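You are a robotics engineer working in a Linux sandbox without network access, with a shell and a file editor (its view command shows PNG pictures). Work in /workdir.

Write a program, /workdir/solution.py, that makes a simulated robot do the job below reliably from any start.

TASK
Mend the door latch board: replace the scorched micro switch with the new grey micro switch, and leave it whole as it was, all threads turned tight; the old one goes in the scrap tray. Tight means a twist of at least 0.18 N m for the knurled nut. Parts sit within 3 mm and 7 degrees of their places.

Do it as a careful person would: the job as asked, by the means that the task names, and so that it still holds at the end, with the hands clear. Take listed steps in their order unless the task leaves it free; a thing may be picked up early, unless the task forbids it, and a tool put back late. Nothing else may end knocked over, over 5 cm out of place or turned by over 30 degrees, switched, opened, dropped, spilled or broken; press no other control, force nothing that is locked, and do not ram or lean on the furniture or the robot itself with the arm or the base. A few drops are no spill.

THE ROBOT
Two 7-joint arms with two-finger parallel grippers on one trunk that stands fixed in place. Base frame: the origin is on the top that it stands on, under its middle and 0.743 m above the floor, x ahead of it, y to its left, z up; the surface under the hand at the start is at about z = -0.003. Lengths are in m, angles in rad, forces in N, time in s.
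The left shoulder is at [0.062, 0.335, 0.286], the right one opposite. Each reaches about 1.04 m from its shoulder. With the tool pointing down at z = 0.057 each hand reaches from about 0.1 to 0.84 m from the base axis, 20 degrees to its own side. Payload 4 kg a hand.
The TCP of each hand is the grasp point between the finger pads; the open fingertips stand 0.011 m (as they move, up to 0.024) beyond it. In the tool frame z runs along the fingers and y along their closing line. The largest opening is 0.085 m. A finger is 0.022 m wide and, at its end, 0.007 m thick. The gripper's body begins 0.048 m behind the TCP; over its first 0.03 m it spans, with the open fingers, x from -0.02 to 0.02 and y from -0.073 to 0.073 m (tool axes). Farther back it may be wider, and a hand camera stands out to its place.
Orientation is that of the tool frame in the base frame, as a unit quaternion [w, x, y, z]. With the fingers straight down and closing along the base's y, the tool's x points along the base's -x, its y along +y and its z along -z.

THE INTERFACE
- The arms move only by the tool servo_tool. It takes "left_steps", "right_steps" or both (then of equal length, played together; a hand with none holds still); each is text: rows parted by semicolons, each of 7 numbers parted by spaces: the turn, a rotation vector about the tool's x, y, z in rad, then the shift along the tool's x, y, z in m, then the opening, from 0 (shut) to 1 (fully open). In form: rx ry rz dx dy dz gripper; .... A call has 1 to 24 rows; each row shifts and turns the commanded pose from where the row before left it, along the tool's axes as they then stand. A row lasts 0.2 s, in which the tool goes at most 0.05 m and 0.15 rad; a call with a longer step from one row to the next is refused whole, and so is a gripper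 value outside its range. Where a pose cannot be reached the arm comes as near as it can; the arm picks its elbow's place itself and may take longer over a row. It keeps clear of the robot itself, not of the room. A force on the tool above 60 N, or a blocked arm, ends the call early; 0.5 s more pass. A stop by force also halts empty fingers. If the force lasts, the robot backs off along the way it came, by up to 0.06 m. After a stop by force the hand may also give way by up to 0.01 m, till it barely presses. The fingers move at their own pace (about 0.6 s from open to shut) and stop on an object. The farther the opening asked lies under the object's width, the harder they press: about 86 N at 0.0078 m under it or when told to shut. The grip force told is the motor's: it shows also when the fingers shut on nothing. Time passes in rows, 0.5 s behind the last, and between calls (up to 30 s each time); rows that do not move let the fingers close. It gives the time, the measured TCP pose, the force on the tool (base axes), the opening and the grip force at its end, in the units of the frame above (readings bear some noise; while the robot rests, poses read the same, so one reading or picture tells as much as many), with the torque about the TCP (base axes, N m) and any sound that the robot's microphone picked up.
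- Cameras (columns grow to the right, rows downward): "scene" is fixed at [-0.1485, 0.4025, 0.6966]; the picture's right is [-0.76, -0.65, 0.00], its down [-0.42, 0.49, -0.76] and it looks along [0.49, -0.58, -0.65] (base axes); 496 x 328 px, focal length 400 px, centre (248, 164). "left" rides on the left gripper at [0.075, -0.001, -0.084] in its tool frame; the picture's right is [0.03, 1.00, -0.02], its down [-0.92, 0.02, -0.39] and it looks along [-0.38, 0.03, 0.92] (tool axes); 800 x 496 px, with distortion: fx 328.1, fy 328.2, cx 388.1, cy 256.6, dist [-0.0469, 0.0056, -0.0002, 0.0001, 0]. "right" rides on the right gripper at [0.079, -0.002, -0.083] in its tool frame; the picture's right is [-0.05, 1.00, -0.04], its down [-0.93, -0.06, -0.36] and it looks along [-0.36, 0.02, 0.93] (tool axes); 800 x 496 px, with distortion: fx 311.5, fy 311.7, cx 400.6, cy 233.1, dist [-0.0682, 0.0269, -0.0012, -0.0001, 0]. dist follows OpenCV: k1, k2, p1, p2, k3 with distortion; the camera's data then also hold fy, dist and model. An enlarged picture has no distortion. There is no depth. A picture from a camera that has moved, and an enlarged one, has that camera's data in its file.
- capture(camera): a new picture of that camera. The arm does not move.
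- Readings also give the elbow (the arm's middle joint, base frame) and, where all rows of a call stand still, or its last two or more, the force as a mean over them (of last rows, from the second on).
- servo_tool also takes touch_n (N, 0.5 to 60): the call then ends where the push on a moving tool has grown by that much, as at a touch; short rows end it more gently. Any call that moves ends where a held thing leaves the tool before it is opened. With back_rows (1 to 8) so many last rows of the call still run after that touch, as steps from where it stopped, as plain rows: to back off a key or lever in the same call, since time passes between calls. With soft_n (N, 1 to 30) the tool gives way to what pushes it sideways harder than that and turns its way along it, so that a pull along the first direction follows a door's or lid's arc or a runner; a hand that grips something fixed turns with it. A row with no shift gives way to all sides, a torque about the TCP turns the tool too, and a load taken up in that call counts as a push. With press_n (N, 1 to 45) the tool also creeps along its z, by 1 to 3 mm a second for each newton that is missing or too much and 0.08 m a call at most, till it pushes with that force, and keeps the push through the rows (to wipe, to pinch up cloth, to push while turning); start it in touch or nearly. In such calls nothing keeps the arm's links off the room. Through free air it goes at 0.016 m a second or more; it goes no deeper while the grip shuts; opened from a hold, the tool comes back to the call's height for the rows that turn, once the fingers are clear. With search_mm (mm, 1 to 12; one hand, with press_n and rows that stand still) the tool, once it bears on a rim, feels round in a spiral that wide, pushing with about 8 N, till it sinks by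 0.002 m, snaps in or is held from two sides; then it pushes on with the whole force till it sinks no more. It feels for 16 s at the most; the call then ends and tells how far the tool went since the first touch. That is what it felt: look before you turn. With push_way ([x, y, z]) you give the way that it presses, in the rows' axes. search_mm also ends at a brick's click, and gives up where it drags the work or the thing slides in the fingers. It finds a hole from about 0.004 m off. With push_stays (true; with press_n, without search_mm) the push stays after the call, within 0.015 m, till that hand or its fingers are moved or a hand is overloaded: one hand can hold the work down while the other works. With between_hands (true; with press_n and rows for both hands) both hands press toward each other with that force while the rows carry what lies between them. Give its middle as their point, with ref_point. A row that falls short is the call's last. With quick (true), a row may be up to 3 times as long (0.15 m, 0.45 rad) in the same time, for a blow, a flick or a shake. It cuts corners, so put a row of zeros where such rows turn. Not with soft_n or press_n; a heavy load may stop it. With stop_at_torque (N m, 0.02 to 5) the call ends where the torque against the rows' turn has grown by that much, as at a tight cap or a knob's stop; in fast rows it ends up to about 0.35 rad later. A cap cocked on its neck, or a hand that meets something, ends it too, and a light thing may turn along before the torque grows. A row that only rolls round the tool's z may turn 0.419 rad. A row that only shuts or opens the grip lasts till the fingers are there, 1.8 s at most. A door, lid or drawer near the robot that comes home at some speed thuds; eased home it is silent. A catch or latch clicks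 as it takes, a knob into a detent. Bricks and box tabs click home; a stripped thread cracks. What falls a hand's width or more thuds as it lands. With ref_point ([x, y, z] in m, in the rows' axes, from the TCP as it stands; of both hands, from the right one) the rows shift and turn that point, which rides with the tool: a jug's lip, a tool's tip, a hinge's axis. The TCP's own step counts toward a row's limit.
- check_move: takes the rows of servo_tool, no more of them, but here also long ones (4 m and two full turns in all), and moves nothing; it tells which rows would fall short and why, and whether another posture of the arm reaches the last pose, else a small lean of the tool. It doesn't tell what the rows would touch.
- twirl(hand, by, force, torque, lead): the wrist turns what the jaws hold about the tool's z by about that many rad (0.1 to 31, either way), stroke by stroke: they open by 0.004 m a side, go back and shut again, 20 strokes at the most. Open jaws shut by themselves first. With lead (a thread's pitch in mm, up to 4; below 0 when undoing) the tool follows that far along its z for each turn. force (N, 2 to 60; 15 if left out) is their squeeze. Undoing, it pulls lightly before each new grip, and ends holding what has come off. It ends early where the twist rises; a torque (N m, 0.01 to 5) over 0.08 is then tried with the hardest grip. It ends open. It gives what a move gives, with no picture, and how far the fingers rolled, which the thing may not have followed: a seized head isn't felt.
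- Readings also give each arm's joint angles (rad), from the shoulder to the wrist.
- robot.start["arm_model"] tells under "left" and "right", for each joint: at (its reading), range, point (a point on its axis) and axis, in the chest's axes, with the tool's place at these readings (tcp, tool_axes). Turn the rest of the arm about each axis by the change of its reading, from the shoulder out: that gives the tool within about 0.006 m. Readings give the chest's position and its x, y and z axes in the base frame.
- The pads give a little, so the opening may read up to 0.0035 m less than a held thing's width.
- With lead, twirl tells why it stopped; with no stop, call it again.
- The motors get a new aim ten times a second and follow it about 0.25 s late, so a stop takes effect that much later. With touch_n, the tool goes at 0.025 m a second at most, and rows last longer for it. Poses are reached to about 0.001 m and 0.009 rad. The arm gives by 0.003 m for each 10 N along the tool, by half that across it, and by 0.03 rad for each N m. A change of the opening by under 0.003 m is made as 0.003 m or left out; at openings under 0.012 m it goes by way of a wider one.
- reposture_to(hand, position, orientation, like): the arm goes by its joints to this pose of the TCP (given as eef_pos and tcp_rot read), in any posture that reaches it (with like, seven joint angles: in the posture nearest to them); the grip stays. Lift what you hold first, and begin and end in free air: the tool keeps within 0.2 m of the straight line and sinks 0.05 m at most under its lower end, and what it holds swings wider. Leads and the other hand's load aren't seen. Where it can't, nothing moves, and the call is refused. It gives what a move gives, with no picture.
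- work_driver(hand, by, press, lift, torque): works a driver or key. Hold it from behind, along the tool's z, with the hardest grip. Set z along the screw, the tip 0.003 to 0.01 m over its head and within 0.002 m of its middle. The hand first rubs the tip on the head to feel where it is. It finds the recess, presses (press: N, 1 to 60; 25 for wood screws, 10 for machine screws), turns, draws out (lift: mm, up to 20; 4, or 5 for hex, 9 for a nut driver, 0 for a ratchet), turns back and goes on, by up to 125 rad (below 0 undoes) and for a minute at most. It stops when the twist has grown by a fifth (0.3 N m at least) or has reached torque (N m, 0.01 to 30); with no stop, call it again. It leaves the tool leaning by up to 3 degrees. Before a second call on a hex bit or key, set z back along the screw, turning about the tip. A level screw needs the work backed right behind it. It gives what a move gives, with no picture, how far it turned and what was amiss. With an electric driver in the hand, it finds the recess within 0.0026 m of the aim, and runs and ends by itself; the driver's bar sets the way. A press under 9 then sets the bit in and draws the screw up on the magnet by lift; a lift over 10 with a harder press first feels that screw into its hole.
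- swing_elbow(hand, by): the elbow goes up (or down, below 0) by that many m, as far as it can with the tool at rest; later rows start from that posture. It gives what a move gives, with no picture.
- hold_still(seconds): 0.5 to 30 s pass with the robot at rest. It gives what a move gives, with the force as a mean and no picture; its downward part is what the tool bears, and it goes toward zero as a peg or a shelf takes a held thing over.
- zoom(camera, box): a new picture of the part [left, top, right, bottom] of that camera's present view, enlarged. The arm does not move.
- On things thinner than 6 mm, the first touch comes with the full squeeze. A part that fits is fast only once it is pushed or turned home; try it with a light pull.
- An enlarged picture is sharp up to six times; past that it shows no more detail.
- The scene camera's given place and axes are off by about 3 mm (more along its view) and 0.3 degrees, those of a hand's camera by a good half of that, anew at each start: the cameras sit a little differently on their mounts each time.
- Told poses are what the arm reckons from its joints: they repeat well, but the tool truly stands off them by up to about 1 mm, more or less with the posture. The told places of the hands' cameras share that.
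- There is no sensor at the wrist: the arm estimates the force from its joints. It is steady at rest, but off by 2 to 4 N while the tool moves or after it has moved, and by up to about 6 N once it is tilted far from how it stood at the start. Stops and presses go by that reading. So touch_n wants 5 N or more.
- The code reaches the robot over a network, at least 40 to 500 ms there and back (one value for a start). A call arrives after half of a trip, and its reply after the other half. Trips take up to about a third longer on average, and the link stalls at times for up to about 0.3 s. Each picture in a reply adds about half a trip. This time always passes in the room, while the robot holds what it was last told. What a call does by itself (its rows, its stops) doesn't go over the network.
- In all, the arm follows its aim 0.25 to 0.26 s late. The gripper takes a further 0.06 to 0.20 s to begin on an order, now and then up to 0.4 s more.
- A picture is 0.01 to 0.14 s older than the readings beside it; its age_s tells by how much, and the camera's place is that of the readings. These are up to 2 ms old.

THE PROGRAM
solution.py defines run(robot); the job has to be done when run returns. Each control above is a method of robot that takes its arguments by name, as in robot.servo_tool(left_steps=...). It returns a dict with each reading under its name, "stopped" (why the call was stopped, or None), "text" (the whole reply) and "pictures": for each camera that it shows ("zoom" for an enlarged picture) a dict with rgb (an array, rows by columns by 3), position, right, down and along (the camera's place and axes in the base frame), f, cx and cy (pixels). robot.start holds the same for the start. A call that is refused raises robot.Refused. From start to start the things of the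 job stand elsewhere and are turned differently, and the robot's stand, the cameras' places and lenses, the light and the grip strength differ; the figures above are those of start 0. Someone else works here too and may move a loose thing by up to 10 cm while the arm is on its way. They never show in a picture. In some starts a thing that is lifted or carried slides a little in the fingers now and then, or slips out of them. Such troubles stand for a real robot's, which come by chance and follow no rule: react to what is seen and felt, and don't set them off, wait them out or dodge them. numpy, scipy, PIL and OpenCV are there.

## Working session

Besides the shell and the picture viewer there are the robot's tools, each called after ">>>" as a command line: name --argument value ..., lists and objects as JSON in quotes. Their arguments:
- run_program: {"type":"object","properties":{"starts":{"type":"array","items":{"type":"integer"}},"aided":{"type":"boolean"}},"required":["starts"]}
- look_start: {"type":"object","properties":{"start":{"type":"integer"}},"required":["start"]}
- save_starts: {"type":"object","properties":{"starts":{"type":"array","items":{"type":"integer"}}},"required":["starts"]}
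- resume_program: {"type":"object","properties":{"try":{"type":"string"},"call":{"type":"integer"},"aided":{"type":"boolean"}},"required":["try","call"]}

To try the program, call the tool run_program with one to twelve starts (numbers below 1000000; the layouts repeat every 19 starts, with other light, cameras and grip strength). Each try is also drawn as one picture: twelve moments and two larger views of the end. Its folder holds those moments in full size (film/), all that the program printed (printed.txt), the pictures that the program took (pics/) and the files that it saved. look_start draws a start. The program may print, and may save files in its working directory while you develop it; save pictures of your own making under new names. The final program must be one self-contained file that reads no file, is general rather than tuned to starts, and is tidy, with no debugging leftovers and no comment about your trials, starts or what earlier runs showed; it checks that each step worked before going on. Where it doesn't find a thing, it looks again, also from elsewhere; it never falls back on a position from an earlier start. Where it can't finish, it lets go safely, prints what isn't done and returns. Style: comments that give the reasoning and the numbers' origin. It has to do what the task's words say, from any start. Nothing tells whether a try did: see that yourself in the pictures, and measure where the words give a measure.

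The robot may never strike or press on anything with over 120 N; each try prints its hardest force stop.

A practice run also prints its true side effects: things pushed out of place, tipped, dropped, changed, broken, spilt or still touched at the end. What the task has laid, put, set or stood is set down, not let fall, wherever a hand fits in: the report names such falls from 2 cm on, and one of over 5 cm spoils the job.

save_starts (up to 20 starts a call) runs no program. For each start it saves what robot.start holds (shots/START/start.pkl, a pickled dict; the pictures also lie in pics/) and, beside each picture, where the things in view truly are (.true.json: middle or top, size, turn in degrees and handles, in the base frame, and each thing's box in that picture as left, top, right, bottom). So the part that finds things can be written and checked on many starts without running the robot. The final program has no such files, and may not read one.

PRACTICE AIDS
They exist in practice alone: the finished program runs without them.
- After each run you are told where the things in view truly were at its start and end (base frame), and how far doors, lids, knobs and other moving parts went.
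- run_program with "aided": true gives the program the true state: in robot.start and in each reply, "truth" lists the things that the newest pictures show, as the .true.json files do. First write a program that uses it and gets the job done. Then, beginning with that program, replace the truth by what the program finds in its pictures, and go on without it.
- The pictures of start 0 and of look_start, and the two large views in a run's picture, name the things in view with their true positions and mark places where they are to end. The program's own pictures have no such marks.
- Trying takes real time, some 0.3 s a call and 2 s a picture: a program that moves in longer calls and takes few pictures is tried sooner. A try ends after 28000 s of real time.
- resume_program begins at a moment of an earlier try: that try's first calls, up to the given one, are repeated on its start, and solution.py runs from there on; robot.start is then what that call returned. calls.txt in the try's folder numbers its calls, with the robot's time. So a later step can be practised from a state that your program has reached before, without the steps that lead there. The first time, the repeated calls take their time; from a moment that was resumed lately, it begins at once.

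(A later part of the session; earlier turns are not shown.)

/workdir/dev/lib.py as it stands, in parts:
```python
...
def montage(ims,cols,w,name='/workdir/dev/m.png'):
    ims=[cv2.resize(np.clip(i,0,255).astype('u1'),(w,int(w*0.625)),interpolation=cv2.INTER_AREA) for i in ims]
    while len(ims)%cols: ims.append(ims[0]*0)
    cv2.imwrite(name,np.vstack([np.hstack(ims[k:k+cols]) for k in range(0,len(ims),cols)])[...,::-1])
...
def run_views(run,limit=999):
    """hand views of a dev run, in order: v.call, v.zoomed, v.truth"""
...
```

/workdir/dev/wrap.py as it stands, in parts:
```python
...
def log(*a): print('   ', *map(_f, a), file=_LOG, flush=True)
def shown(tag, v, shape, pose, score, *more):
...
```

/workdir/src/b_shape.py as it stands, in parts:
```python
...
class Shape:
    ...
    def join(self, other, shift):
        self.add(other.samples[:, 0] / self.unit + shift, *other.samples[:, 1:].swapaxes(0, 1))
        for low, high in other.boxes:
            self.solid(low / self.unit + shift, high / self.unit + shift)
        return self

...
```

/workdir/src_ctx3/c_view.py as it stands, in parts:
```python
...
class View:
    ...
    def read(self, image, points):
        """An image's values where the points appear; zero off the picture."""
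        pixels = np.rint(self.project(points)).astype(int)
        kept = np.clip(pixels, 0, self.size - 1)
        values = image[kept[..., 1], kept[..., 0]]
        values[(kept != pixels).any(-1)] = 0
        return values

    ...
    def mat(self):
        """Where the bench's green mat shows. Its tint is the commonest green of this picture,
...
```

```bash
cd /workdir && cat src/f_parts.py src/g_job.py
```

```text
# ------------------------------------------------------ the things of the job

PITCH = 0.8 * MM            # the studs are M5
THREAD = 6.5 * PITCH        # how far a nut rises from tight to free


class Thing:
    """A thing's outline, the box round it, and where it was last seen."""

    rests = [np.eye(3)]         # the ways in which it can lie, by their steps from upright
    passing = 0.5               # share of the outline that must lie on edges

    def __init__(self, name, shape, pose=None):
        self.name, self.shape, self.pose = name, shape, pose
        self.low, self.high = shape.samples[:, 0].min(0) * [1, 1, 0], shape.samples[:, 0].max(0)
        self.corners = np.array(list(itertools.product(*zip(self.low, self.high))))
        self.middle, self.size = (self.low + self.high) / 2, self.high - self.low

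    def lying(self, axes, centre, ground):
        """Its pose when it lies at that height with these axes, its middle over `centre`."""
        pose = Pose(centre - axes @ self.middle, axes)
        return pose.moved((ground - pose(self.corners)[:, 2].min()) * Z)

    def covers(self, point, margin):
        local = self.pose.inverse()([*point[:2], self.pose(self.middle)[2]])
        return bool(((local > self.low - margin) & (local < self.high + margin))[:2].all())

    def overhangs(self, points):
        """Which points lie in or under the thing."""
        return self.shape.hides(self.pose, points, points.mean(0) + Z, 0.5 * MM)

    def background(self, view):
        return view.mat

    def resembles(self, blob):
        """Seen aslant, a thing looks wider by up to its height."""
        height, short, long = np.sort(self.size)
        return (0.6 * long < blob.long < 1.15 * long + 1.2 * height
                and 0.55 * short < blob.short < 1.15 * short + 1.5 * height)


class Tray(Thing):
    def background(self, view):
        return (tint(view.blurred(1))[..., 0] < 0.5).astype(np.uint8)      # all that is not red


class Part(Thing):
    """A part of the board. `home` is its pose on the board, `lead_in` the length of the pins or
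    studs that it goes over, and `grip` the tool's pose in its frame while it is held."""

    round = False

    def __init__(self, name, shape, board, home, lead_in):
        self.home, self.lead_in = Pose(np.multiply(home, shape.unit)), lead_in * shape.unit
        self.grip = None
        super().__init__(name, shape, board.pose * self.home)

    def grasps(self, ground):
        """(tool pose, jaw, penalty) for the ways to take it, upright or leaning about the line
        on which the fingers close. A jaw is that line, its middle and the part's width there."""
        found = []
        for line, middle, width, penalty in self.jaws():
            jaw = line, np.multiply(middle, self.shape.unit), width * self.shape.unit
            if abs(self.pose.R[2] @ line) > 0.4:
                continue
            for side, lean in itertools.product((-1, 1), np.arange(-3, 6) * np.pi / 16):
                axes = pointing_down(heading(self.pose.R @ line) + side * np.pi / 2) @ turn(lean * Y)
                tips = self.pose(jaw[1]) + 3 * MM * axes[:, 2]
                # The pads' corners (5 mm round, 6 mm out) stay 1.5 mm off the ground.
                tips[2] = max(tips[2], ground + (6.5 + 6 * abs(np.sin(lean)) - 5 * np.cos(lean)) * MM)
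                found.append((Pose(tips - tip_reach(jaw[2]) * axes[:, 2], axes), jaw,
                              penalty + (lean != 0) + 2 * abs(lean)))
        return found

    def rest_for(self, grip):
        """Index of the first rest in which a tool with this grip can set the part down. The hand
        clears the bench up to 40 degrees of lean toward its camera and 60 away from it, so a
        part that has fallen over is righted by a quarter turn with each grasp."""
        rises = np.array([(rest @ grip.R)[2] for rest in self.rests])      # of the tool's axes
        fine = [-0.65 < x < 0.87 and abs(y) < 0.3 and z < 0 for x, y, z in rises]
        return fine.index(True) if any(fine) else int(rises[:, 2].argmin())


class Switch(Part):
    rests = [turn(np.pi / 2 * quarters) for quarters in (0 * X, -X, Y, -Y, 2 * Y)]

    def __init__(self, name, board, scale, seat):
        super().__init__(name, switch_shape(scale), board, (seat * SEAT_PITCH, 0, PLATE_TOP), 6.5)

    def jaws(self):
        """Taken toward the terminals, the pads do not press the plunger."""
        return [(X, (0, -4.5, 5), 15.7, 0), (Z, (0, -4.5, 5), 10.1, 0), (Y, (0, -4.4, 5), 36.4, 4)]

    def resembles(self, blob):
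        return super().resembles(blob) and np.abs(tint(blob.colour)).max() < 0.8


class Bar(Part):
    def __init__(self, board, scale):
        super().__init__("keeper bar", bar_shape(scale), board, (0, 0, BAR_FOOT), STUD_TOP - BAR_FOOT)

    def jaws(self):
        return [(Y, (0, 0, 9.7), 7.9, 0)]


class Nut(Part):
    rests = [turn(np.pi / 2 * quarters) for quarters in (0 * Y, Y, -Y, 2 * Y)]
    round = True
    passing = 0.35              # its edges are dark on dark

    def __init__(self, name, board, scale, side):
        foot = NUT_FOOT + THREAD / (scale * MM)         # its home is at the top of the thread
        super().__init__(name, nut_shape(scale), board, (side * STUD_X, 0, foot), STUD_TOP - foot)
        self.screwed_on = True

    def jaws(self):
        level = unit(np.cross(self.pose.R[2], Z))
        upright = abs(self.pose.R[2, 2]) > 0.9
        lines = [turn(k * np.pi / 8 * Z) @ X for k in range(8)] if upright else [level]
        return [(line, (0, 0, 10), 2 * NUT_RADIUS, 0) for line in lines]


# ----------------------------------------------------------------- the job

HOVER = 0.03        # from this far over a grasp the camera sees the whole part past the fingers
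SLACK = 0.012       # how much wider than a part the fingers open


class Job:
    def __init__(self, robot):
        self.robot = robot
        self.hand, self.idle = Hand(robot, "left"), Hand(robot, "right")
        self.room = self.hand.room = self.idle.room = Room(-0.003, [self.hand.shoulder, self.idle.shoulder])
        self.board, self.tray = None, Tray("scrap tray", tray_shape())
        self.parts, self.on_board, self.old = [], set(), None
        self.held = self.missing = None

    # -- looking

    def note_things(self):
        things = [self.board, self.tray, *(p for p in self.parts if p not in self.on_board)]
        self.room.update([(t.pose, t.low[:2], t.high[:2], t.size[2]) for t in things
                          if t is not None and t.pose is not None and t is not self.held])

    def look_down_on(self, point, height):
        """A whole picture with the camera about `height` over a point of the bench."""
        hand, poses, penalties = self.hand, [], []
        for roll, rise, aside in itertools.product(
                np.arange(-2, 2.1, 0.5), (0, 0.1, 0.2), (0 * X, X, -X, Y, -Y)):
            axes = pointing_down(heading(point - hand.shoulder) + roll) @ turn(0.15 * Y)
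            place = point + (height + rise) * Z + 0.08 * aside - axes @ hand.mount.p
            poses.append(hand.leaned(Pose([*place[:2], min(place[2], ALOFT)], axes)))
            penalties.append(5 * rise + 0.5 * norm(aside) + 2 * norm(turn_of(axes.T @ poses[-1].R)))
        if not self.held:
            hand.set_opening(WIDEST)
        hand.go_over(poses, penalties, 0, self.load())
        view = hand.capture()
        self.room.carve(view)
        self.note_things()
        return view

    def lookouts(self):
        """Points of the bench over which the board and its surroundings show."""
        return self.board.pose([(0.22, -0.03, 0), (0.08, 0.1, 0), (-0.1, 0.1, 0), (-0.28, 0, 0),
                                (0, -0.1, 0)])

    def find_board(self):
        hand, views, calibrated = self.hand, [], False
        # These places lie close to the robot; the lean lets the camera see far beyond them.
        for x, y, lean in ((0.3, 0.1, 0.25), (0.28, -0.1, 0.3), (0.42, 0, 0.4), (0.22, -0.14, 0.5)):
            axes = pointing_down(heading([x, y, 0] - hand.shoulder)) @ turn(lean * Y)
            hand.go_over([Pose([x, y, ALOFT], axes)], [0], 0)
            calibrated = calibrated or hand.calibrate()
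            views.append(hand.capture())
            self.room.carve(views[-1])
            found = [(0, None, 1)]
            for used in (views[-1:], views)[:len(views)]:
                masks = [view.mat for view in used]
                for blob in blobs(used, masks, np.array([0.35, 0, 0.012]), 0.04, self.room.feet):
                    if 0.16 < blob.long < 0.28 and 0.06 < blob.short < 0.13:
                        for flip, scale in itertools.product((0, np.pi), (0.94, 1.0, 1.07)):
                            pose = Pose(blob.centre, turn((blob.yaw + flip) * Z)) * Pose([0, -0.014, -0.015])
                            pose, grown, score = fit(board_shape(scale), pose, views, (12, 8, 6, 4, 3),
                                                     (15, 15, 2), (0, 0, 0.1), 0.04)
                            found.append((score, pose, scale * grown))
            score, pose, scale = best(found)
            log('board?', [round(f[0], 2) for f in found], calibrated)  #DEV
            if score > 0.58 and calibrated:
                self.board = Thing("board", board_shape(scale), pose)
                return views
        raise Trouble("the latch board was not found")

    def measure_board(self, views, reaches):
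        """Views from several places settle its height and its scale together."""
        board = self.board
        pose, grown, score = fit(board.shape, board.pose, views, reaches, (5, 5, 5), (0, 0, 0.03), 0.03)
        shown('board', views[-1], board_shape(board.shape.unit / MM * grown), pose, score, board.shape.unit / MM * grown * 180)  #DEV
        if score < 0.35:
            raise Trouble("the latch board could not be measured")
        self.board = Thing("board", board_shape(board.shape.unit / MM * grown), pose)

    def clear_view(self):
        for hand in (self.idle, self.hand):
            hand.draw_in()
        self.idle.stand_by()
        self.hand.get_ready()

    def survey(self):
        self.room.carve(View(self.robot.capture(camera="scene")["pictures"]["scene"]))
        views = self.find_board()
        for point in self.lookouts():
            with contextlib.suppress(NoWay):
                views.append(self.look_down_on(point, 0.46))
        self.measure_board(views, (8, 6, 4, 3, 3))
        close = []
        for x in (-0.07, 0.07):
            views.append(self.look_down_on(self.board.pose([x, -0.01, 0]), 0.25))
            close.append(self.hand.zoom(self.board.pose(self.board.corners), 0.005))
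        self.measure_board(close, (4, 3, 2, 1.5, 1, 1))
        board, scale = self.board, self.board.shape.unit / MM
        board.shape = board_shape(scale, seats=(), bar=False, nuts=False)
        self.nuts = [Nut(f"{name} nut", board, scale, side) for name, side in (("first", -1), ("second", 1))]
        self.bar = Bar(board, scale)
        self.switches = [Switch("switch", board, scale, seat) for seat in (-1, 0, 1)]
        self.new = Switch("new switch", board, scale, 0)
        self.new.pose = None
        self.on_board = {*self.nuts, self.bar, *self.switches}
        self.parts = [*self.nuts, self.bar, *self.switches, self.new]
        for thing in (self.tray, self.new):
            self.find(thing, views)

    def candidates(self, thing, view):
        """Blobs of its size that are not some other known thing, the nearest first."""
        centre = np.array([*view.camera.p[:2], self.board.pose.p[2] + 0.7 * thing.size[2]])
        others = [t for t in (self.board, *self.parts) if t is not thing and t.pose is not None]
        found = blobs([view], [thing.background(view)], centre, 0.3 * thing.size[:2].min(), self.room.feet)
        return sorted((b for b in found if thing.resembles(b) and not any(t.covers(b.centre, 0) for t in others)),
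                      key=lambda blob: norm(blob.centre - centre))

    def outlines_at(self, thing, centre, reach, yaw, sway, tilt):
        """Tries the thing's outline on a close picture: up to `reach` from a point, lying in each
        of its ways, turned within `sway` of `yaw` or of its right angles. Gives the picture and
        the best fits as (score, pose), without those that are some other part."""
        radius, blur = thing.size.max() / 2, max(MM, thing.shape.error)
        ground = self.board.pose.p[2] + PLATE_TOP * self.board.shape.unit * self.board.covers(centre, 0)
        view = self.hand.zoom([*centre[:2], ground], radius + reach + 0.004)
        others = [part.pose(part.middle) for part in self.parts if part is not thing and part.pose]
        shifts = lattice(1.5 * blur, reach, reach, 0).reshape(-1, 3)
        shifts = shifts[[all(norm((centre + shift - other)[:2]) > 4 * MM for other in others)
                         for shift in shifts]]
        starts = []
        for rest, quarter in itertools.product(thing.rests, range(4)):
            yaws = yaw + quarter * np.pi / 2 + lattice(2 * blur / radius, sway)[:, 0]
            poses = [thing.lying(turn(angle * Z) @ rest, centre, ground) for angle in yaws]
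            starts.append(best(match(thing.shape, poses, shifts, view, blur)))
        fits = [fit(thing.shape, pose, [view], np.array([2, 2, 1.5, 1, 0.7]) * blur / MM, (2, 2, 1),
                    (tilt, tilt, 0.1)) for _, pose in sorted(starts, key=lambda pair: -pair[0])[:10]]
        return view, [(score, pose) for pose, _, score in fits]

    def recognise(self, thing, blob):
        """Whether a patch on the mat is the thing; its pose is then noted."""
        view, fits = self.outlines_at(thing, blob.centre, 6 * max(MM, thing.shape.error), blob.yaw,
                                      16 * MM / thing.size.max(), 0)
        score, pose = best(fits)
        shown('recognise ' + thing.name, view, thing.shape, pose, score, [round(f[0], 2) for f in fits])  #DEV
        if score > thing.passing + 0.1:
            thing.pose = pose
        return score > thing.passing + 0.1

    def comb(self, part, around):
        """A part that lies on or against something makes no patch of its own, and may lie aslant.
        Its outline is tried all round a point; a second picture then settles height and slant."""
        whole = self.look_down_on(around, 0.26)
        reach = max(0.03, part.size.max() / 3)
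        tile = lattice(5 * MM, reach, reach, 0)
        spots = around + lattice(2 * reach, 0.12, 0.12, 0).reshape(-1, 3)
        for spot in sorted(spots, key=lambda spot: norm(spot - around)):
            if (whole.sees(spot + tile) & (whole.read(whole.mat, spot + tile) == 0)).sum() < 6:
                continue
            first, fits = self.outlines_at(part, spot, reach, 0, np.pi / 4, 0.25)
            score, pose = best(fits)
            shown('comb ' + part.name, first, part.shape, pose, score, [round(f[0], 2) for f in fits])  #DEV
            if score < 0.45:
                continue
            place = np.array([*pose.p[:2], around[2]])
            self.look_down_on(place + 0.08 * unit((place - first.camera.p) * [1, 1, 0]), 0.22)
            second = self.hand.zoom(pose(part.corners), 0.015)
            along_ray = lattice(MM, 0.025) * unit(first.camera.p - pose.p)
            starts = match(part.shape, [pose for _, pose in fits], along_ray, second, MM)
            fits = [fit(part.shape, pose, [first, second], (3, 2, 2, 1.5, 1, 0.7), (2, 2, 4), (0.2, 0.2, 0.1))
                    for _, pose in starts]
            pose, _, score = max(fits, key=lambda result: result[2])
            shown('comb2 ' + part.name, second, part.shape, pose, score, [round(f[2], 2) for f in fits])  #DEV
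            if score > 0.6:
                part.pose = pose
                return True
            self.look_down_on(around, 0.26)
        return False

    def find(self, thing, views=()):
        """Looks where the thing was, then from over the whole bench, and closely at each hint."""
        self.on_board.discard(thing)
        stops = [(point, 0.46) for point in (*self.lookouts(), *self.board.pose(
            [(-0.3, -0.2, 0), (0, -0.2, 0), (0.3, -0.2, 0)]))]
        hints, visited = [b.centre for view in views for b in self.candidates(thing, view)], []
        if thing.pose:
            hints.append(np.array([*thing.pose.p[:2], self.board.pose.p[2]]))
        combed = not (isinstance(thing, Part) and thing.pose)
        while stops or hints:
            # The place that most views agree on comes first.
            hints.sort(key=lambda a, hints=tuple(hints): sum(norm(a - b) < 0.02 for b in hints))
            point, height = (hints[-1], 0.3) if hints else stops.pop(0)
            visited += hints[-1:]
            with contextlib.suppress(NoWay):
                seen = self.candidates(thing, self.look_down_on(point, height))[:4]
                if (any(norm(blob.centre - point) < 0.2 and self.recognise(thing, blob) for blob in seen)
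                        or not combed and self.comb(thing, point)):
                    return self.note_things()
                hints += [blob.centre for blob in seen]
            combed = True
            hints = [a for a in hints if all(norm(a - b) > 0.04 for b in visited)
                     and norm(a - self.board.pose.p) < 0.5 and len(visited) < 6]
        if not (isinstance(thing, Part) and self.comb(thing, self.board.pose.p)):
            raise Trouble(f"the {thing.name} was not found")
        return self.note_things()

    def sight(self, thing, tilt=0.0):
        """Measures a thing anew from where the hand is; false if it is no longer there."""
        view = self.hand.zoom(thing.pose(thing.corners), 6 * MM)
        reaches = np.array([3, 2, 1.5, 0.8, 0.3]) + 2 * thing.shape.error / MM
        pose, _, score = fit(thing.shape, thing.pose, [view], reaches, (2, 2, 1), (tilt, tilt, 0.1))
        shown('sight ' + thing.name, view, thing.shape, pose, score, (pose.p - thing.pose.p) / MM)  #DEV
        if score > thing.passing:
            thing.pose = Pose(pose.p, thing.pose.R) if isinstance(thing, Nut) and pose.R[2, 2] > 0.9 else pose
        return score > thing.passing

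    def sight_board(self, part):
        """Measures the board from over a part's home, which cancels the arm's own error there."""
        board, scale = self.board, self.board.shape.unit / MM
        seats = [round(p.home.p[0] / board.shape.unit / SEAT_PITCH) for p in self.on_board if isinstance(p, Switch)]
        shape = board_shape(scale, seats, self.bar in self.on_board, nuts=False)
        view = self.hand.zoom((board.pose * part.home)(part.corners), 0.035)
        pose, _, score = fit(shape, board.pose, [view], (2, 1.5, 1, 0.7), (1, 1, 0.3), (0, 0, 0.003))
        shown('board near ' + part.name, view, shape, pose, score, ((pose * part.home).p - (board.pose * part.home).p) / MM)  #DEV
        return pose if score > 0.3 else board.pose

    def holds(self):
        """The thinnest thing that is gripped, the bar's rib, reads 7 mm."""
        return self.held is not None and self.hand.width > 4 * MM and self.hand.squeeze > 5

    def sight_held(self):
        """Measures how the part sits between the pads, along which it can slide and pivot.
        False if that cannot be made out."""
        part, hand = self.held, self.hand
        if not self.holds():
            raise Trouble(f"the {part.name} slipped out of the fingers")
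        view = hand.zoom((hand.pose * part.grip.inverse())(part.corners), 8 * MM)
        start = view.tool * part.grip.inverse()
        for _ in range(2):
            pose, _, score = fit(part.shape, start, [view], (2, 1.5, 1, 0.7), (1.5, 0.5, 0.7),
                                 (0.01, 0.04, 0 if part.round else 0.01), axes=view.tool.R)
            shown('held ' + part.name, view, part.shape, pose, score, view.tool.R.T @ (pose.p - start.p) / MM, view.tool.R.T @ turn_of(pose.R @ start.R.T))  #DEV
            if score > part.passing - 0.1:
                part.pose, part.grip = pose, pose.inverse() * view.tool
                return True
            pivots = [start.turned(angle * view.tool.R[:, 1], view.tool(0.02 * Z))
                      for angle in np.linspace(-0.5, 0.5, 25)]
            shifts = lattice(1.5 * MM, 9 * MM, 0, 4.5 * MM).reshape(-1, 3) @ view.tool.R.T
            _, start = best(match(part.shape, pivots, shifts, view, MM))
        return False

    def is_home(self, part):
        """Inside what the task allows (3 mm and 7 degrees) by the error of measuring it."""
        distance, angle = part.pose.apart(self.board.pose * part.home)
        return distance < 2.5 * MM and (part.pose.R[2, 2] > 0.99 if part.round else angle < 0.08)
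```

```bash
cd /workdir && cat src/h_take.py src/i_nuts.py src/j_flow.py
```

```text
    # -- taking and putting

    def load(self):
        return self.held.size.max() / 2 if self.held else 0.0

    def close_on(self, part, jaw):
        """Shuts the fingers, which centres and squares the part between them."""
        hand, (line, middle, width) = self.hand, jaw
        hand.grip(0)
        if abs(hand.width - width) > 3 * MM:
            raise Trouble(f"the fingers missed the {part.name}")
        inside = hand.pose.inverse() * part.pose
        line, middle = inside.R @ line, inside(middle)
        inside = inside.turned(np.cross(line, Y) * np.sign(line[1]), middle).moved(-middle[1] * Y)
        self.lift(part, inside.inverse())

    def lift(self, part, grip):
        """Draws a gripped part straight up, gently in case it jams on its pins."""
        hand = self.hand
        if part.round:                  # its y is named after the line on which the fingers close
            grip = Pose(R=turn((np.pi / 2 - heading(grip.R[:, 1])) * Z)) * grip
        if hand.feel(hand.aim.moved((part.lead_in + 3 * MM) * Z), 20):
            raise Trouble(f"the {part.name} does not lift off")
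        part.grip, self.held, self.missing = grip, part, None
        self.on_board.discard(part)
        hand.move(hand.leaned(hand.aim.moved(0.02 * Z)), 0.01)
        self.note_things()
        self.sight_held()

    def let_go(self):
        self.hand.grip(self.hand.width + SLACK)
        self.held = None
        self.hand.move(self.hand.leaned(self.hand.aim.moved(HOVER * Z)), 0.01)

    def homes(self, part):
        """A part's poses on the board; a nut goes on whichever way it is turned."""
        return [part.home * Pose(R=turn(k * np.pi / 8 * Z)) for k in range(16 if part.round else 1)]

    def home_cost(self, part, grip):
        """How awkward it is to put a part in with this grip. Between its neighbours the fingers
        have room to lean by about 0.3 rad."""
        if grip.R[2, 2] > -np.cos(0.32):
            return np.inf
        poses = [self.board.pose * home * grip for home in self.homes(part)]
        return self.hand.costs(poses, part.size.max() / 2).min()

    def crowding(self, part, tool, width):
        """How many of 18 points under the open fingertips would meet other things."""
        across = [side * (width / 2 + y * MM) for side in (-1, 1) for y in (3, 8, 12)]
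        tips = tool([(x * MM, y, tip_reach(width) - MM) for x in (-9, 0, 9) for y in across])
        return sum(thing.overhangs(tips).sum() for thing in (self.board, self.tray, *self.parts)
                   if thing is not part)

    def take(self, part, homeward=False):
        """Picks a part up, if `homeward` by a grasp with which it can be put in."""
        hand = self.hand
        for _ in range(3):
            poses, jaws, penalties = zip(*part.grasps(part.pose(part.corners)[:, 2].min()))
            leaned = [hand.leaned(pose) for pose in poses]
            grips = [part.pose.inverse() * pose for pose in leaned]
            penalties = np.add(penalties, [100 * a.apart(b)[1] ** 2 for a, b in zip(poses, leaned)])
            penalties += [2 * self.crowding(part, pose, jaw[2]) for pose, jaw in zip(poses, jaws)]
            if homeward:                # a second grasp costs 5, a further quarter turn 10 more
                penalties += [min(self.home_cost(part, grip), 5) + 10 * min(part.rest_for(grip), 2)
                              for grip in grips]
            hand.set_opening(max(jaw[2] for jaw in jaws) + SLACK)
            index = hand.go_over(leaned, penalties, HOVER)
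            if self.sight(part):
                break
            self.find(part)
        else:
            raise Trouble(f"the {part.name} is never where it was seen")
        goal = part.pose * grips[index]
        hand.set_opening(jaws[index][2] + SLACK)
        hand.move(goal.moved(0.02 * Z))
        self.missing = part
        if hand.feel(goal) and hand.pose.apart(goal)[0] > 5 * MM:
            raise Trouble(f"the fingers met something over the {part.name}")
        self.close_on(part, jaws[index])

    def lower(self, place, clearance):
        """Lowers the held part from `clearance` over a place until it bears. Gives how far over
        the place it then is."""
        part, hand = self.held, self.hand
        goal = hand.leaned(place * part.grip)
        lowest = (goal * part.grip.inverse())(part.corners)[:, 2].min()
        goal = goal.moved((place(part.corners)[:, 2].min() - lowest) * Z)
        for _ in range(2):                              # the second go trims the aim
            hand.move(goal.moved(clearance * Z), 0.015)
        hand.feel(goal.moved(-8 * MM * Z), step=2 * MM)
        if not self.holds():
            raise Trouble(f"the {part.name} slipped out of the fingers")
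        log('lowered', (hand.pose.p - goal.p) / MM)  #DEV
        return hand.pose.p[2] - goal.p[2]

    def release_at(self, place, tilt=0.0):
        """Lets go of the held part, and sees that it lies there."""
        part = self.missing = self.held
        part.pose = Pose([*(self.hand.pose * part.grip.inverse()).p[:2], place.p[2]], place.R)
        self.let_go()
        if not self.sight(part, tilt):
            self.find(part)
        self.missing = None
        self.note_things()

    def parking_places(self, rest):
        """Poses of the held part on bare mat, and what speaks against each: being far from
        its home, and having less than 45 mm round it for the fingers."""
        part, room = self.held, self.room
        home = self.board.pose * part.home
        spots = room.ground[::2, ::2].reshape(-1, 3)
        spots = spots[norm(spots - home.p) < 0.35]
        spine = np.linspace(-0.5, 0.5, 9)[:, None] * np.diag(part.size)[part.size.argmax()]
        places, penalties = [], []
        for angle in np.arange(-6, 6) * np.pi / 6:
            axes = turn(angle * Z) @ home.R @ rest
            space = room.lookup(room.spare_ground, spots[:, None] + spine @ axes.T).min(1)
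            costs = 5 * norm(spots - home.p) + 100 * np.maximum(0.045 - space, 0) + 0.1 * abs(angle)
            for index in np.argsort(costs)[:25]:
                if space[index] > 0.02:
                    places.append(part.lying(axes, spots[index], self.board.pose.p[2]))
                    penalties.append(costs[index])
        if not places:
            raise Trouble(f"there is no room to set the {part.name} down")
        return places, penalties

    def still_bare(self, place):
        """Something may have been moved onto a spot since it was seen bare."""
        part, view = self.held, self.hand.capture()
        ground = self.room.ground * [1, 1, 0] + self.board.pose.p[2] * Z
        near = (np.abs(place.inverse()(ground) - part.middle) < part.size / 2 + 0.012).all(-1)
        near &= view.sees(ground) & ~part.shape.hides(part.pose, ground, view.camera.p, 4 * MM)
        near &= ~view.fingers.hides(view.tool, ground, view.camera.p, 4 * MM)
        taken = near & (view.read(view.mat, ground) == 0)
        self.room.filled[taken, 0] = True
        self.note_things()
        log('bare?', near.sum(), taken.sum())  #DEV
        return taken.sum() < 2

    def park(self):
        """Sets the held part down on the mat, as nearly upright as the grip allows."""
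        part = self.held
        for _ in range(3):
            places, penalties = self.parking_places(part.rests[part.rest_for(part.grip)])
            poses = [place * part.grip for place in places]
            place = places[self.hand.go_over(poses, penalties, HOVER, self.load())]
            if not self.sight_held() or self.still_bare(place):
                break
        self.lower(place, 0.02)
        self.release_at(place)

    def put_aside(self, part):
        if isinstance(part, Nut) and part.screwed_on:
            self.unscrew(part)
            self.park()
        elif any(self.board.covers(point, 0) for point in part.pose([*part.corners, part.middle])):
            self.take(part)
            self.park()

    def fit_in(self, part):
        """Brings a part to its home on the board."""
        hand = self.hand
        if part in self.on_board:
            return
        for bearable in (4, 8, 100, 100):
            self.take(part, homeward=True)
            log('home cost', self.home_cost(part, part.grip))  #DEV
            if self.home_cost(part, part.grip) < bearable:
                break
            self.park()
        else:
            raise Trouble(f"no grasp of the {part.name} suits its place")
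        homes = self.homes(part)
        poses = [self.board.pose * home * part.grip for home in homes]
        home = homes[hand.go_over(poses, 0, part.lead_in + 0.025, self.load())]
        place = self.sight_board(part) * home
        if not self.sight_held():
            raise Trouble(f"the {part.name} sits badly in the fingers")
        short = self.lower(place, part.lead_in + 5 * MM)
        if short > 2 * MM:                              # it stands on the tips of its pins
            before = hand.pose.p[2]
            hand.servo(np.zeros((3, 6)), press_n=12, search_mm=3, push_way=(-hand.aim.R[2]).tolist())
            log('searched', (hand.pose.p[2] - before) / MM)  #DEV
            if short + hand.pose.p[2] - before > 2 * MM:
                raise Trouble(f"the {part.name} does not go into its place")
        self.release_at(place, tilt=0 if part.round else 0.03)
        if not self.is_home(part):
            raise Trouble(f"the {part.name} does not sit in its place")
        self.on_board.add(part)

    def in_tray(self, part):
        return self.tray.covers(part.pose(part.middle), -0.01)

    def scrap(self, part):
        """Sets a part down on the floor of the tray, in its middle."""
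        tray, hand = self.tray, self.hand
        self.take(part)
        rest = min(part.rests, key=lambda axes: (axes @ part.grip.R)[2, 2])
        places = [part.lying(turn(k * np.pi / 6 * Z) @ rest, 0 * Z, 4 * MM) for k in range(12)]
        for _ in range(3):
            poses = [hand.leaned(tray.pose * place * part.grip) for place in places]
            place = places[hand.go_over(poses, 0, 0.08, self.load())]
            if self.sight(tray):
                break
            self.find(tray)
        else:
            raise Trouble("the scrap tray is never where it was seen")
        self.sight_held()
        self.lower(tray.pose * place, 0.02)
        self.release_at(tray.pose * place)
        if not self.in_tray(part):
            raise Trouble(f"the {part.name} does not lie in the tray")

    # -- the nuts

    def nut_tool(self, nut, lean, yaw):
        """The tool round a nut on its stud, with the pads' corners 1.5 mm over the bar's rib."""
        axes = pointing_down(yaw) @ turn(lean * Y)
        height = self.board.pose.p[2] + RIB_TOP * nut.shape.unit + (1.5 + 6 * abs(lean)) * MM
        return Pose([*nut.pose.p[:2], height] - tip_reach(nut.size[0]) * axes[:, 2], axes)

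    def plan_strokes(self, nut):
        """Goes over a nut and finds how the hand can turn it: (lean, least yaw, greatest yaw).
        Beside a post it leans about the line on which the fingers close, which keeps the pads
        square to the nut. Strokes of more than 3.8 rad would swing the elbow far aside."""
        hand, plans, penalties = self.hand, [], []
        yaws = heading(nut.pose.p - hand.shoulder) + np.arange(-24, 25) * 0.1
        for lean in (0, -0.08, 0.08, -0.16, 0.16, -0.24, 0.24):
            gaps = hand.gaps([self.nut_tool(nut, lean, yaw) for yaw in yaws])
            for margin in np.arange(0.018, -0.03, -0.006):
                runs, count = ndimage.label(gaps > margin)
                for run in range(1, count + 1):
                    free = sorted(yaws[runs == run], key=lambda yaw: abs(yaw - yaws.mean()))[:39]
                    plan = lean, min(free), max(free)
                    if len(free) > 10 and plan not in plans:
                        plans.append(plan)
                        penalties.append(2 * (lean != 0) + 10 * abs(lean) - 500 * margin
                                         + 60 / len(free))
        if not plans:
            raise Trouble(f"there is no room to turn the {nut.name}")
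        hand.set_opening(nut.size[0] + SLACK)
        middles = [self.nut_tool(nut, lean, np.mean(ends)) for lean, *ends in plans]
        lean, *ends = plans[hand.go_over(middles, penalties, 0.02)]
        log('stroke', lean, ends)  #DEV
        middle = np.mean(ends)
        for side, inward in enumerate((0.15, -0.15)):
            while abs(ends[side] - middle) > 0.3 and not hand.can_follow(
                    [self.nut_tool(nut, lean, yaw) for yaw in np.linspace(middle, ends[side], 12)]):
                ends[side] += inward
        return lean, *ends

    def roll_to(self, nut, lean, yaw, height=0.0):
        """Brings the open fingers round a nut to this yaw, and trims their place."""
        hand = self.hand
        goal = self.nut_tool(nut, lean, yaw).moved(height * Z)
        angle = hand.polar(goal)[3] - hand.polar(hand.aim)[3]
        hand.swing(goal.turned(-angle * Z, nut.pose.p), nut.pose.p, angle)
        hand.move(goal, 0.005)

    def sight_on_stud(self, nut, lean, first, last):
        """Measures a nut from two sides. Gives how far it stands over its tight seat."""
        seat = (self.board.pose * nut.home).moved(-THREAD * Z)
        views = []
        for yaw in np.clip((first + last) / 2 + np.array([1.2, -1.2]), first, last):
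            self.roll_to(nut, lean, yaw, 0.02)
            views.append(self.hand.zoom(nut.pose(nut.corners), 8 * MM))
        fits = [fit(nut.shape, seat.moved(share * THREAD * Z), views, (2.5, 2, 1.5, 1, 0.7),
                    (2, 2, 2), (0, 0, 0)) for share in (0, 0.35, 0.7, 1)]
        pose, _, score = max(fits, key=lambda result: result[2])
        shown('on stud ' + nut.name, views[-1], nut.shape, pose, score, (pose.p - seat.p) / MM)  #DEV
        if score < nut.passing:
            raise Trouble(f"the {nut.name} is not on its stud")
        nut.pose = pose
        return pose.p[2] - seat.p[2]

    def stroke(self, nut, lean, start, end, squeeze):
        """Grips a nut with the opening `squeeze` under its width, and turns it along its thread."""
        hand = self.hand
        self.roll_to(nut, lean, start)
        hand.grip(nut.size[0] - squeeze)
        hand.swing(self.nut_tool(nut, lean, start), nut.pose.p, end - start,
                   (end - start) / (2 * np.pi) * PITCH)
        if abs(hand.width - nut.size[0]) > 2.5 * MM:
            raise Trouble(f"the fingers lost the {nut.name}")

    def unscrew(self, nut):
        """Turns a nut until a light pull brings it along, and lifts it off."""
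        hand = self.hand
        lean, first, last = self.plan_strokes(nut)
        self.sight_on_stud(nut, lean, first, last)
        rise = (last - first) / (2 * np.pi) * PITCH
        for count in range(1, int(2 * THREAD / rise)):
            self.stroke(nut, lean, first, last, 0.01)
            if count * rise > THREAD + PITCH / 2:
                # On a nut that is still fast the arm gives instead, with a pull of about 9 N.
                before = hand.pose
                hand.servo([[0, 0, 0, *(3 * MM * hand.aim.R[2])], [0] * 6])
                if hand.pose.p[2] - before.p[2] > 2 * MM:
                    break
                hand.servo([[0, 0, 0, *(-3 * MM * hand.aim.R[2])]])
            hand.grip(nut.size[0] + 0.008)
        else:
            raise Trouble(f"the {nut.name} does not come off")
        nut.screwed_on, self.missing = False, nut
        nut.pose = Pose([*nut.pose.p[:2], (self.board.pose * nut.home).p[2]], nut.pose.R)
        self.lift(nut, nut.pose.inverse() * before)

    def bears_twist(self, nut, lean, first, last, twist):
        """Tightens with the hardest grip; true if the arm felt that twist (N m)."""
        by = min(1.5, last - first)
        self.roll_to(nut, lean, (first + last + by) / 2)
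        stopped = self.hand.control("twirl", by=by, torque=twist, lead=PITCH / MM)
        return "torque asked" in (stopped or "")

    def tighten(self, nut):
        """Runs a nut down with a light grip, which slips at about 0.2 N m once it is seated and so
        cannot harm the thread. The arm's torque reading errs by about as much as the 0.18 N m
        that the task asks. So far more is asked, twice, and in between the nut gets a hard turn
        of 0.6 rad, which by itself adds 0.2 N m (a seated nut stiffens by 0.35 N m a rad).
        Weak fingers slip before the first twist is reached; the later rounds ask less."""
        hand = self.hand
        plan = lean, first, last = self.plan_strokes(nut)
        self.sight_on_stud(nut, *plan)
        for turns, twist in ((THREAD / PITCH + 0.5, 0.5), (1, 0.4), (2, 0.35), (3, 0.3)):
            for _ in range(int(turns * 2 * np.pi / (last - first)) + 1):
                self.stroke(nut, lean, last, first, 3 * MM)
                hand.grip(nut.size[0] + 0.008)
            if self.bears_twist(nut, *plan, twist):
                self.stroke(nut, lean, (first + last) / 2 + 0.3, (first + last) / 2 - 0.3, 0.01)
                hand.grip(nut.size[0] + 0.008)
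                if self.bears_twist(nut, *plan, twist):
                    break
        else:
            raise Trouble(f"the {nut.name} does not get tight")
        if self.sight_on_stud(nut, *plan) > THREAD / 2:
            raise Trouble(f"the {nut.name} sticks short of its seat")

    # -- the whole job

    def scrap_scorched(self):
        """The scorched switch is the darkest of the three: the others are of a bright colour."""
        if self.old is None:
            self.look_down_on(self.board.pose.p, 0.25)
            view = self.hand.zoom([switch.pose(switch.corners) for switch in self.switches], 0.01)
            face = lattice(MM, 5 * MM, 10 * MM, 0).reshape(-1, 3) + self.new.high[2] * Z
            light = [np.median(view.read(view.rgb, switch.pose(face)).max(1)) for switch in self.switches]
            log('light', light)  #DEV
            self.old = self.switches[int(np.argmin(light))]
            self.old.name, self.new.home = "scorched switch", self.old.home
        self.scrap(self.old)

    def recover(self):
        """Backs off upward. What is still held is set down, and what was lost is looked for."""
        hand, part = self.hand, self.held
        hand.servo(np.zeros((3, 6)))                    # lets empty fingers close
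        if self.holds():
            hand.move(hand.leaned(hand.aim.moved(HOVER * Z)), 0.005)
            self.sight_held()
            self.park()
        else:
            if part is not None:
                part.pose, self.missing = hand.pose * part.grip.inverse(), part
            self.let_go()
        if self.missing is not None:
            self.find(self.missing)
            self.missing = None

    def attempt(self, step):
        for setbacks in range(5):
            try:
                self.hand.whim = float(setbacks)
                if setbacks:
                    self.recover()
                return step()
            except (Trouble, self.robot.Refused) as trouble:
                print(f"Setback: {trouble}")
                log('SETBACK', trouble, '>'.join(f.name for f in traceback.extract_tb(trouble.__traceback__)))  #DEV
        raise Trouble("five tries failed")

    def steps(self):
        return [
            ("clear the view", self.clear_view),
            ("find the board, the tray and the new switch", self.survey),
            ("take off the first nut", lambda: self.put_aside(self.nuts[0])),
            ("take off the second nut", lambda: self.put_aside(self.nuts[1])),
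            ("take off the keeper bar", lambda: self.put_aside(self.bar)),
            ("put the scorched switch in the tray", self.scrap_scorched),
            ("put in the new switch", lambda: self.fit_in(self.new)),
            ("put back the keeper bar", lambda: self.fit_in(self.bar)),
            ("put on the first nut", lambda: self.fit_in(self.nuts[0])),
            ("put on the second nut", lambda: self.fit_in(self.nuts[1])),
            ("tighten the second nut", lambda: self.tighten(self.nuts[1])),
            ("tighten the first nut", lambda: self.tighten(self.nuts[0])),
            ("take the hand away", self.hand.draw_in)]


def run(robot):
    job = Job(robot)
    steps = job.steps()
    for done, (_, step) in enumerate(steps):
        try:
            job.attempt(step)
        except Trouble:
            print("Not done: " + "; ".join(name for name, _ in steps[done:]))
            return
    print("The board is mended.")
```

```bash
cd /workdir && cat dev/lib.py dev/t1.py dev/wrap.py dev/build.py dev/summ.py; ls runs runs/019 runs/019/* | head -120
```

```text
import glob,pickle,json,time,sys
for _f in sorted(glob.glob('/workdir/src/*.py')): exec(compile(open(_f).read(),_f,'exec'))
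np.set_printoptions(precision=4,suppress=True,linewidth=160)
def montage(ims,cols,w,name='/workdir/dev/m.png'):
    ims=[cv2.resize(np.clip(i,0,255).astype('u1'),(w,int(w*0.625)),interpolation=cv2.INTER_AREA) for i in ims]
    while len(ims)%cols: ims.append(ims[0]*0)
    cv2.imwrite(name,np.vstack([np.hstack(ims[k:k+cols]) for k in range(0,len(ims),cols)])[...,::-1])
def load(f,corr=None):
    d=pickle.load(open(f,'rb')); v=View(d['pic']); v.d=d
    if 'pose' in d:
        v.tool=Pose(*d['pose']); v.fingers=fingers_shape(d['w'])
        if corr is not None: v.camera=v.camera*corr
    return v
def overlay(v,shape,pose,crop=True):
    im=(255*(v.rgb/255)**0.7).astype('u1'); P,n,_=v.outline(shape,pose); u=v.project(P)
    k=1
    if crop and len(u):
        c=(u.min(0)+u.max(0))/2; h=max((u.max(0)-u.min(0))/[1.6,1])*0.65; k=250/h
        im=cv2.warpAffine(im,np.array([[k,0,400-k*c[0]],[0,k,250-k*c[1]]]),(800,500)); u=(u-c)*k+[400,250]
    for x in u: cv2.circle(im,tuple(np.round(x*8).astype(int)),14,(255,0,255),-1,cv2.LINE_AA,3)
    return im
def run_views(run,limit=999):
    """hand views of a dev run, in order: v.call, v.zoomed, v.truth"""
    V=pickle.load(open(run+'/views.pkl','rb')); fs=[f for f in sorted(glob.glob(run+'/pics/*.png'),key=lambda f:int(f.split('/')[-1].split('_')[0])) if '000_' not in f and 'scene' not in f]
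    out=[]
    for (n,(cp,cR,tp,tR,w,T)),f in list(zip(sorted(V.items()),fs))[:limit]:
        j=f[:-4]+'.json'; import os
        d=json.load(open(j if os.path.exists(j) else run+'/pics/000_left.json')); d=d.get('camera',d) if isinstance(d.get('camera'),dict) else d
        d['rgb']=cv2.imread(f)[...,::-1]; v=View(d); v.camera=Pose(cp,cR); v.tool=Pose(tp,tR); v.fingers=fingers_shape(w); v.call=n; v.zoomed='zoom' in f; v.truth=T; v.file=f; out.append(v)
    return out
def true_board(views):
    b=[t for v in views for t in v.truth if t['name']=='keeper bar'][0]; s=b['size'][0]/0.18
    return Pose(np.subtract(b['centre'],[0,0,0.03355*s]),turn(np.radians(b['yaw'])*Z)),s
exec(open('/workdir/dev/lib.py').read())
np.set_printoptions(precision=2)
for run in sorted(glob.glob('runs/01[179]_*')):
    V=run_views(run,12); B,s=true_board(V); W=[v for v in V if not v.zoomed]
    g=[t for v in V for t in v.truth if t['name'].startswith('grey')][0]; G=np.add(g['centre'],[0,0,.005])+lattice(MM,3*MM,3*MM,0).reshape(-1,3)
    P=B(np.array([(x,y,15.8) for x in range(-95,96,10) for y in (20,25)])*s*MM)
    v=min(W,key=lambda v:norm(v.camera.p-B.p)+9*(not v.sees(P).all())+9*(not v.sees(G).all()))
    M=B(np.array([(x,y,0) for x in range(-95,96,10) for y in (-60,-70,90)])*s*MM)
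    m,p,gr=[np.median(v.read(v.blurred(1),Q),axis=0) for Q in (M,P,G)]
    t=tint(v.blurred(1))[cv2.erode(v.mat,np.ones((15,15)))>0]-tint(m)
    print(run[-7:],'mat',m.round(),tint(m),'plate',tint(p)-tint(m),'%.1f'%(p[1]/m[1]),'grey',tint(gr)-tint(m),'%.1f'%(gr[1]/m[1]),'spread',np.percentile(t,[0.5,99.5],axis=0).T.ravel(),'in mask',v.read(v.mat,P).mean().round(1),v.read(v.mat,G).mean().round(1))


# ======== development wrapper (not part of the final program)
import pickle, time, traceback
np.set_printoptions(precision=3, suppress=True, linewidth=200, legacy='1.25')
_LOG = open('log.txt', 'w'); _S = dict(n=0, truth={}, last=None)
def _f(a):
    if isinstance(a, (float, np.floating)): return '%.4g' % a
    if isinstance(a, (list, tuple, np.ndarray)): return '[' + ' '.join(_f(x) for x in np.round(np.ravel(a), 3)) + ']'
    return str(a)
def log(*a): print('   ', *map(_f, a), file=_LOG, flush=True)
def shown(tag, v, shape, pose, score, *more):
    im = (255 * (v.rgb / 255) ** 0.7).astype('u1'); P, n, _ = v.outline(shape, pose)
    for x in v.project(P): cv2.circle(im, tuple(np.round(x * 8).astype(int)), 12, (255, 0, 255), -1, cv2.LINE_AA, 3)
    cv2.putText(im, '%d %s %.2f' % (_S['n'], tag, score), (5, 485), 0, 0.9, (255, 255, 0), 2)
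    cv2.imwrite('o%03d_%s.jpg' % (_S['n'], tag.replace(' ', '_')), im[..., ::-1], [cv2.IMWRITE_JPEG_QUALITY, 80])
    lo, hi = shape.samples[:, 0].min(0) * [1, 1, 0], shape.samples[:, 0].max(0); c = pose((lo + hi) / 2)
    key = 'keeper' if tag.startswith('board') or 'bar' in tag else 'nut' if 'nut' in tag else 'tray' if 'tray' in tag else 'micro'
    if tag.startswith('board'): c = pose([0, 0, 33.55 * shape.unit])
    T = [t for t in _S['truth'] if key in t['name'] and 'centre' in t]; e = ''
    if T and 'near' not in tag:
        t = min(T, key=lambda t: norm(t['centre'] - c)); e = 'ERR %s yaw %.1f/%s tilt %.1f/%s' % (_f(np.round((c - t['centre']) / MM, 1)), np.degrees(wrap(pose.yaw - (np.pi / 2 if key == 'micro' else 0))), t['yaw'], np.degrees(np.arccos(min(1, pose.R[2, 2]))), t['tilt'])
        if tag == 'board': e += ' size %s' % t['size'][0]
    log(tag, 'score %.2f' % score, pose.p, *[np.round(m, 2) for m in more], e)
class _Spy:
    def __init__(s, r): s._r = r; s.start = r.start; s.Refused = r.Refused
    def __getattr__(s, name):
        def call(**k):
            try: r = getattr(s._r, name)(**k)
            except s.Refused as e:
                print('REFUSED', name, e, file=_LOG, flush=True); raise
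            _S['n'] += 1
            if r.get('pictures'): _S['truth'] = r.get('truth') or []
            side = 'right' if 'right_steps' in k or k.get('hand') == 'right' else 'left'
            o = {a: b for a, b in k.items() if a not in ('left_steps', 'right_steps', 'hand', 'position', 'orientation', 'like', 'push_way')}
            if name in ('capture', 'zoom'): return r
            if name == 'check_move':
                if 'short' in r['text'] and side + ' hand would fall short' in r: print(_S['n'], 'check', r['text'][:230], file=_LOG, flush=True)
                return r
            rows = k.get(side + '_steps', '').split(';')
            ex = ['TOUCH' if 'changed by as much' in x else x[:300] for x in r['text'].split('\n') if not x.startswith(('left', 'right', 'chest', 'time'))]
            print(_S['n'], 't%.0f' % r['time_s'], name[:5], side[0], len(rows), rows[-1][-6:-2], o or '', _f(np.array(r[side + '_eef_pos']) * 1e3), 'F', _f(r[side + '_wrist_force']), 'Tz', r[side + '_torque'][2], 'w', r[side + '_gripper_width'], r[side + '_grasp_force'], 'q3,7', _f(np.round(r[side + '_joint angles'][2::4], 2)), 'el', _f(np.round(r[side + '_elbow'], 2)), ex or '', file=_LOG, flush=True)
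            return r
        return call
_view = Hand.view; _VIEWS = {}
def _keep(self, picture):
    v = _view(self, picture); _VIEWS[_S['n']] = (v.camera.p, v.camera.R, v.tool.p, v.tool.R, self.width, _S['truth']); return v
Hand.view = _keep
_run = run
def run(robot):
    try: _run(_Spy(robot))
    except Exception:
        print(traceback.format_exc(), file=_LOG, flush=True); print(traceback.format_exc()[-300:])
    finally:
        log('cpu', time.process_time()); pickle.dump(_VIEWS, open('views.pkl', 'wb'))
import sys,glob,re
s=''.join(open(f).read() for f in sorted(glob.glob('/workdir/src/*.py')))
if 'final' in sys.argv: s=''.join(l for l in s.splitlines(True) if '#DEV' not in l)
else:
    s+=''.join(open(f).read() for f in sys.argv[1:] if f.endswith('.py'))+open('/workdir/dev/wrap.py').read()
compile(s,'solution.py','exec'); open('/workdir/solution.py','w').write(s); print(s.count('\n'),'lines')
import json,os,sys,numpy as np
def things(s):
    seen={}
    for c in ['scene','left','right']:
        for t in json.load(open(f'/workdir/shots/{s}/pics/000_{c}.true.json'))['things']:
            k=(t['name'],tuple(t.get('centre',t.get('top'))))
            seen.setdefault(k,t)
    return list(seen.values())
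if __name__=='__main__':
  for s in sorted(map(int,os.listdir('shots')),key=lambda s:(s%19,s)):
    T={t['name']:t for t in things(s)}
    f=lambda n:('%6.3f %6.3f %4d'%(*T[n]['centre'][:2],T[n]['yaw'])+(' t%d'%T[n]['tilt'] if T[n]['tilt'] else '') if n in T else '       -          ')
    b=T.get('keeper bar'); sc=T.get('scorched micro switch')
    print('%2d %3d'%(s%19,s),'bar',f('keeper bar'),b['size'][0] if b else '','grey',f('grey micro switch'),'tray',f('scrap tray'),'leaf',f('latch leaflet'),'%.3f'%np.linalg.norm(np.subtract(b['centre'],sc['centre'])[:2]) if b and sc else '')
runs:
003_start0
004_start3
005_start3
006_start3
007_start3
008_start3
009_start15
009_start4
009_start5
009_start6
009_start7
009_start8
010_start3
011_start3
011_start5
011_start7
012_start5
013_start7
014_start7
015_start7
016_start7
017_start58
017_start62
017_start63
017_start71
018_start58
019_start76
019_start78
019_start80
019_start82
019_start84
019_start85
019_start86
019_start88
019_start89
019_start90
019_start92
019_start94ls: cannot access 'runs/019': No such file or directory
ls: cannot access 'runs/019/*': No such file or directory
```

```bash
cd /workdir && python3 - <<'E'
s=open('dev/lib.py').read()
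s=s.replace("for _f in sorted(glob.glob('/workdir/src/*.py')): exec(compile(open(_f).read(),_f,'exec'))","open('/tmp/cat.py','w').write(''.join(open(_f).read() for _f in sorted(glob.glob('/workdir/src/*.py')))); exec(compile(open('/tmp/cat.py').read(),'/tmp/cat.py','exec'))\ndef log(*a): print(*a)\ndef shown(*a): pass")
open('dev/lib.py','w').write(s)
E
cp -r src src_ctx4; python3 dev/t1.py; nproc
```

```text
_start3 mat [ 97. 114.  83.] [-0.16 -0.3 ] plate [0.21 0.01] 1.2 grey [0.19 0.11] 1.8 spread [-0.05  0.15 -0.05  0.07] in mask 0.0 0.0
_start5 mat [77. 83. 60.] [-0.07 -0.31] plate [0.25 0.06] 1.7 grey [0.18 0.17] 1.7 spread [-0.08  0.03 -0.06  0.03] in mask 0.0 0.0
_start7 mat [75. 89. 73.] [-0.16 -0.19] plate [0.35 0.04] 1.4 grey [0.23 0.11] 1.4 spread [-0.06  0.03 -0.04  0.02] in mask 0.0 0.0
start58 mat [62. 81. 66.] [-0.24 -0.19] plate [0.3 0. ] 1.0 grey [0.25 0.16] 1.5 spread [-0.06  0.06 -0.04  0.03] in mask 0.0 0.0
start62 mat [69. 81. 69.] [-0.14 -0.14] plate [0.29 0.11] 1.4 grey [0.21 0.11] 1.9 spread [-0.07  0.04 -0.03  0.03] in mask 0.0 0.0
start63 mat [111. 136. 104.] [-0.2  -0.26] plate [ 0.36 -0.08] 1.3 grey [0.3  0.13] 1.5 spread [-0.09  0.03 -0.01  0.02] in mask 0.0 0.0
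start71 mat [74. 95. 83.] [-0.24 -0.13] plate [0.33 0.02] 1.2 grey [0.21 0.09] 1.6 spread [-0.06  0.06 -0.03  0.03] in mask 0.0 0.0
start76 mat [77. 99. 77.] [-0.24 -0.24] plate [0.3  0.04] 1.1 grey [0.23 0.13] 1.6 spread [-0.06  0.13 -0.05  0.03] in mask 0.0 0.0
start78 mat [118. 132. 104.] [-0.11 -0.23] plate [ 0.26 -0.07] 1.4 grey [0.25 0.1 ] 1.2 spread [-0.08  0.04 -0.03  0.02] in mask 0.0 0.0
start80 mat [63. 86. 60.] [-0.29 -0.34] plate [0.28 0.06] 1.6 grey [0.26 0.18] 1.5 spread [-0.07  0.06 -0.04  0.06] in mask 0.0 0.0
start82 mat [ 88. 116.  90.] [-0.26 -0.24] plate [ 0.24 -0.15] 0.8 grey [0.22 0.09] 1.7 spread [-0.07  0.17 -0.03  0.04] in mask 0.0 0.0
start84 mat [104. 129.  95.] [-0.21 -0.29] plate [0.33 0.06] 1.3 grey [0.24 0.22] 1.3 spread [-0.06  0.06 -0.04  0.05] in mask 0.0 0.0
start85 mat [113. 136. 103.] [-0.18 -0.27] plate [ 0.35 -0.05] 1.1 grey [0.26 0.15] 1.5 spread [-0.06  0.05 -0.03  0.02] in mask 0.0 0.0
start86 mat [71. 94. 72.] [-0.27 -0.25] plate [ 0.38 -0.02] 1.1 grey [0.32 0.15] 1.4 spread [-0.08  0.07 -0.02  0.03] in mask 0.0 0.0
start88 mat [ 90. 117.  97.] [-0.26 -0.18] plate [ 0.23 -0.09] 1.3 grey [0.2  0.11] 1.6 spread [-0.08  0.04 -0.04  0.02] in mask 0.0 0.0
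start89 mat [103. 123. 110.] [-0.18 -0.11] plate [ 0.28 -0.07] 1.2 grey [0.21 0.09] 1.3 spread [-0.05  0.03 -0.02  0.01] in mask 0.0 0.0
start90 mat [ 81. 104.  78.] [-0.24 -0.27] plate [ 0.24 -0.  ] 1.1 grey [0.21 0.16] 1.3 spread [-0.05  0.16 -0.04  0.06] in mask 0.0 0.0
start92 mat [103. 134.  91.] [-0.25 -0.37] plate [0.23 0.08] 1.4 grey [0.23 0.18] 1.2 spread [0.16 0.3  0.03 0.19] in mask 1.0 1.0
start94 mat [ 96. 113.  95.] [-0.16 -0.17] plate [ 0.29 -0.  ] 1.1 grey [0.26 0.08] 1.4 spread [-0.06  0.05 -0.03  0.02] in mask 0.0 0.0
2
```

```bash
cd /workdir && cat > dev/t2.py <<'E'
exec(open('/workdir/dev/lib.py').read())
V=[v for v in run_views('runs/019_start92',12) if not v.zoomed][:4]
ims=[]
for v in V: ims+=[v.rgb, v.rgb*(1-v.mat[...,None])]
montage(ims,4,400)
E
python3 dev/t2.py
```

```text
(no output)
```

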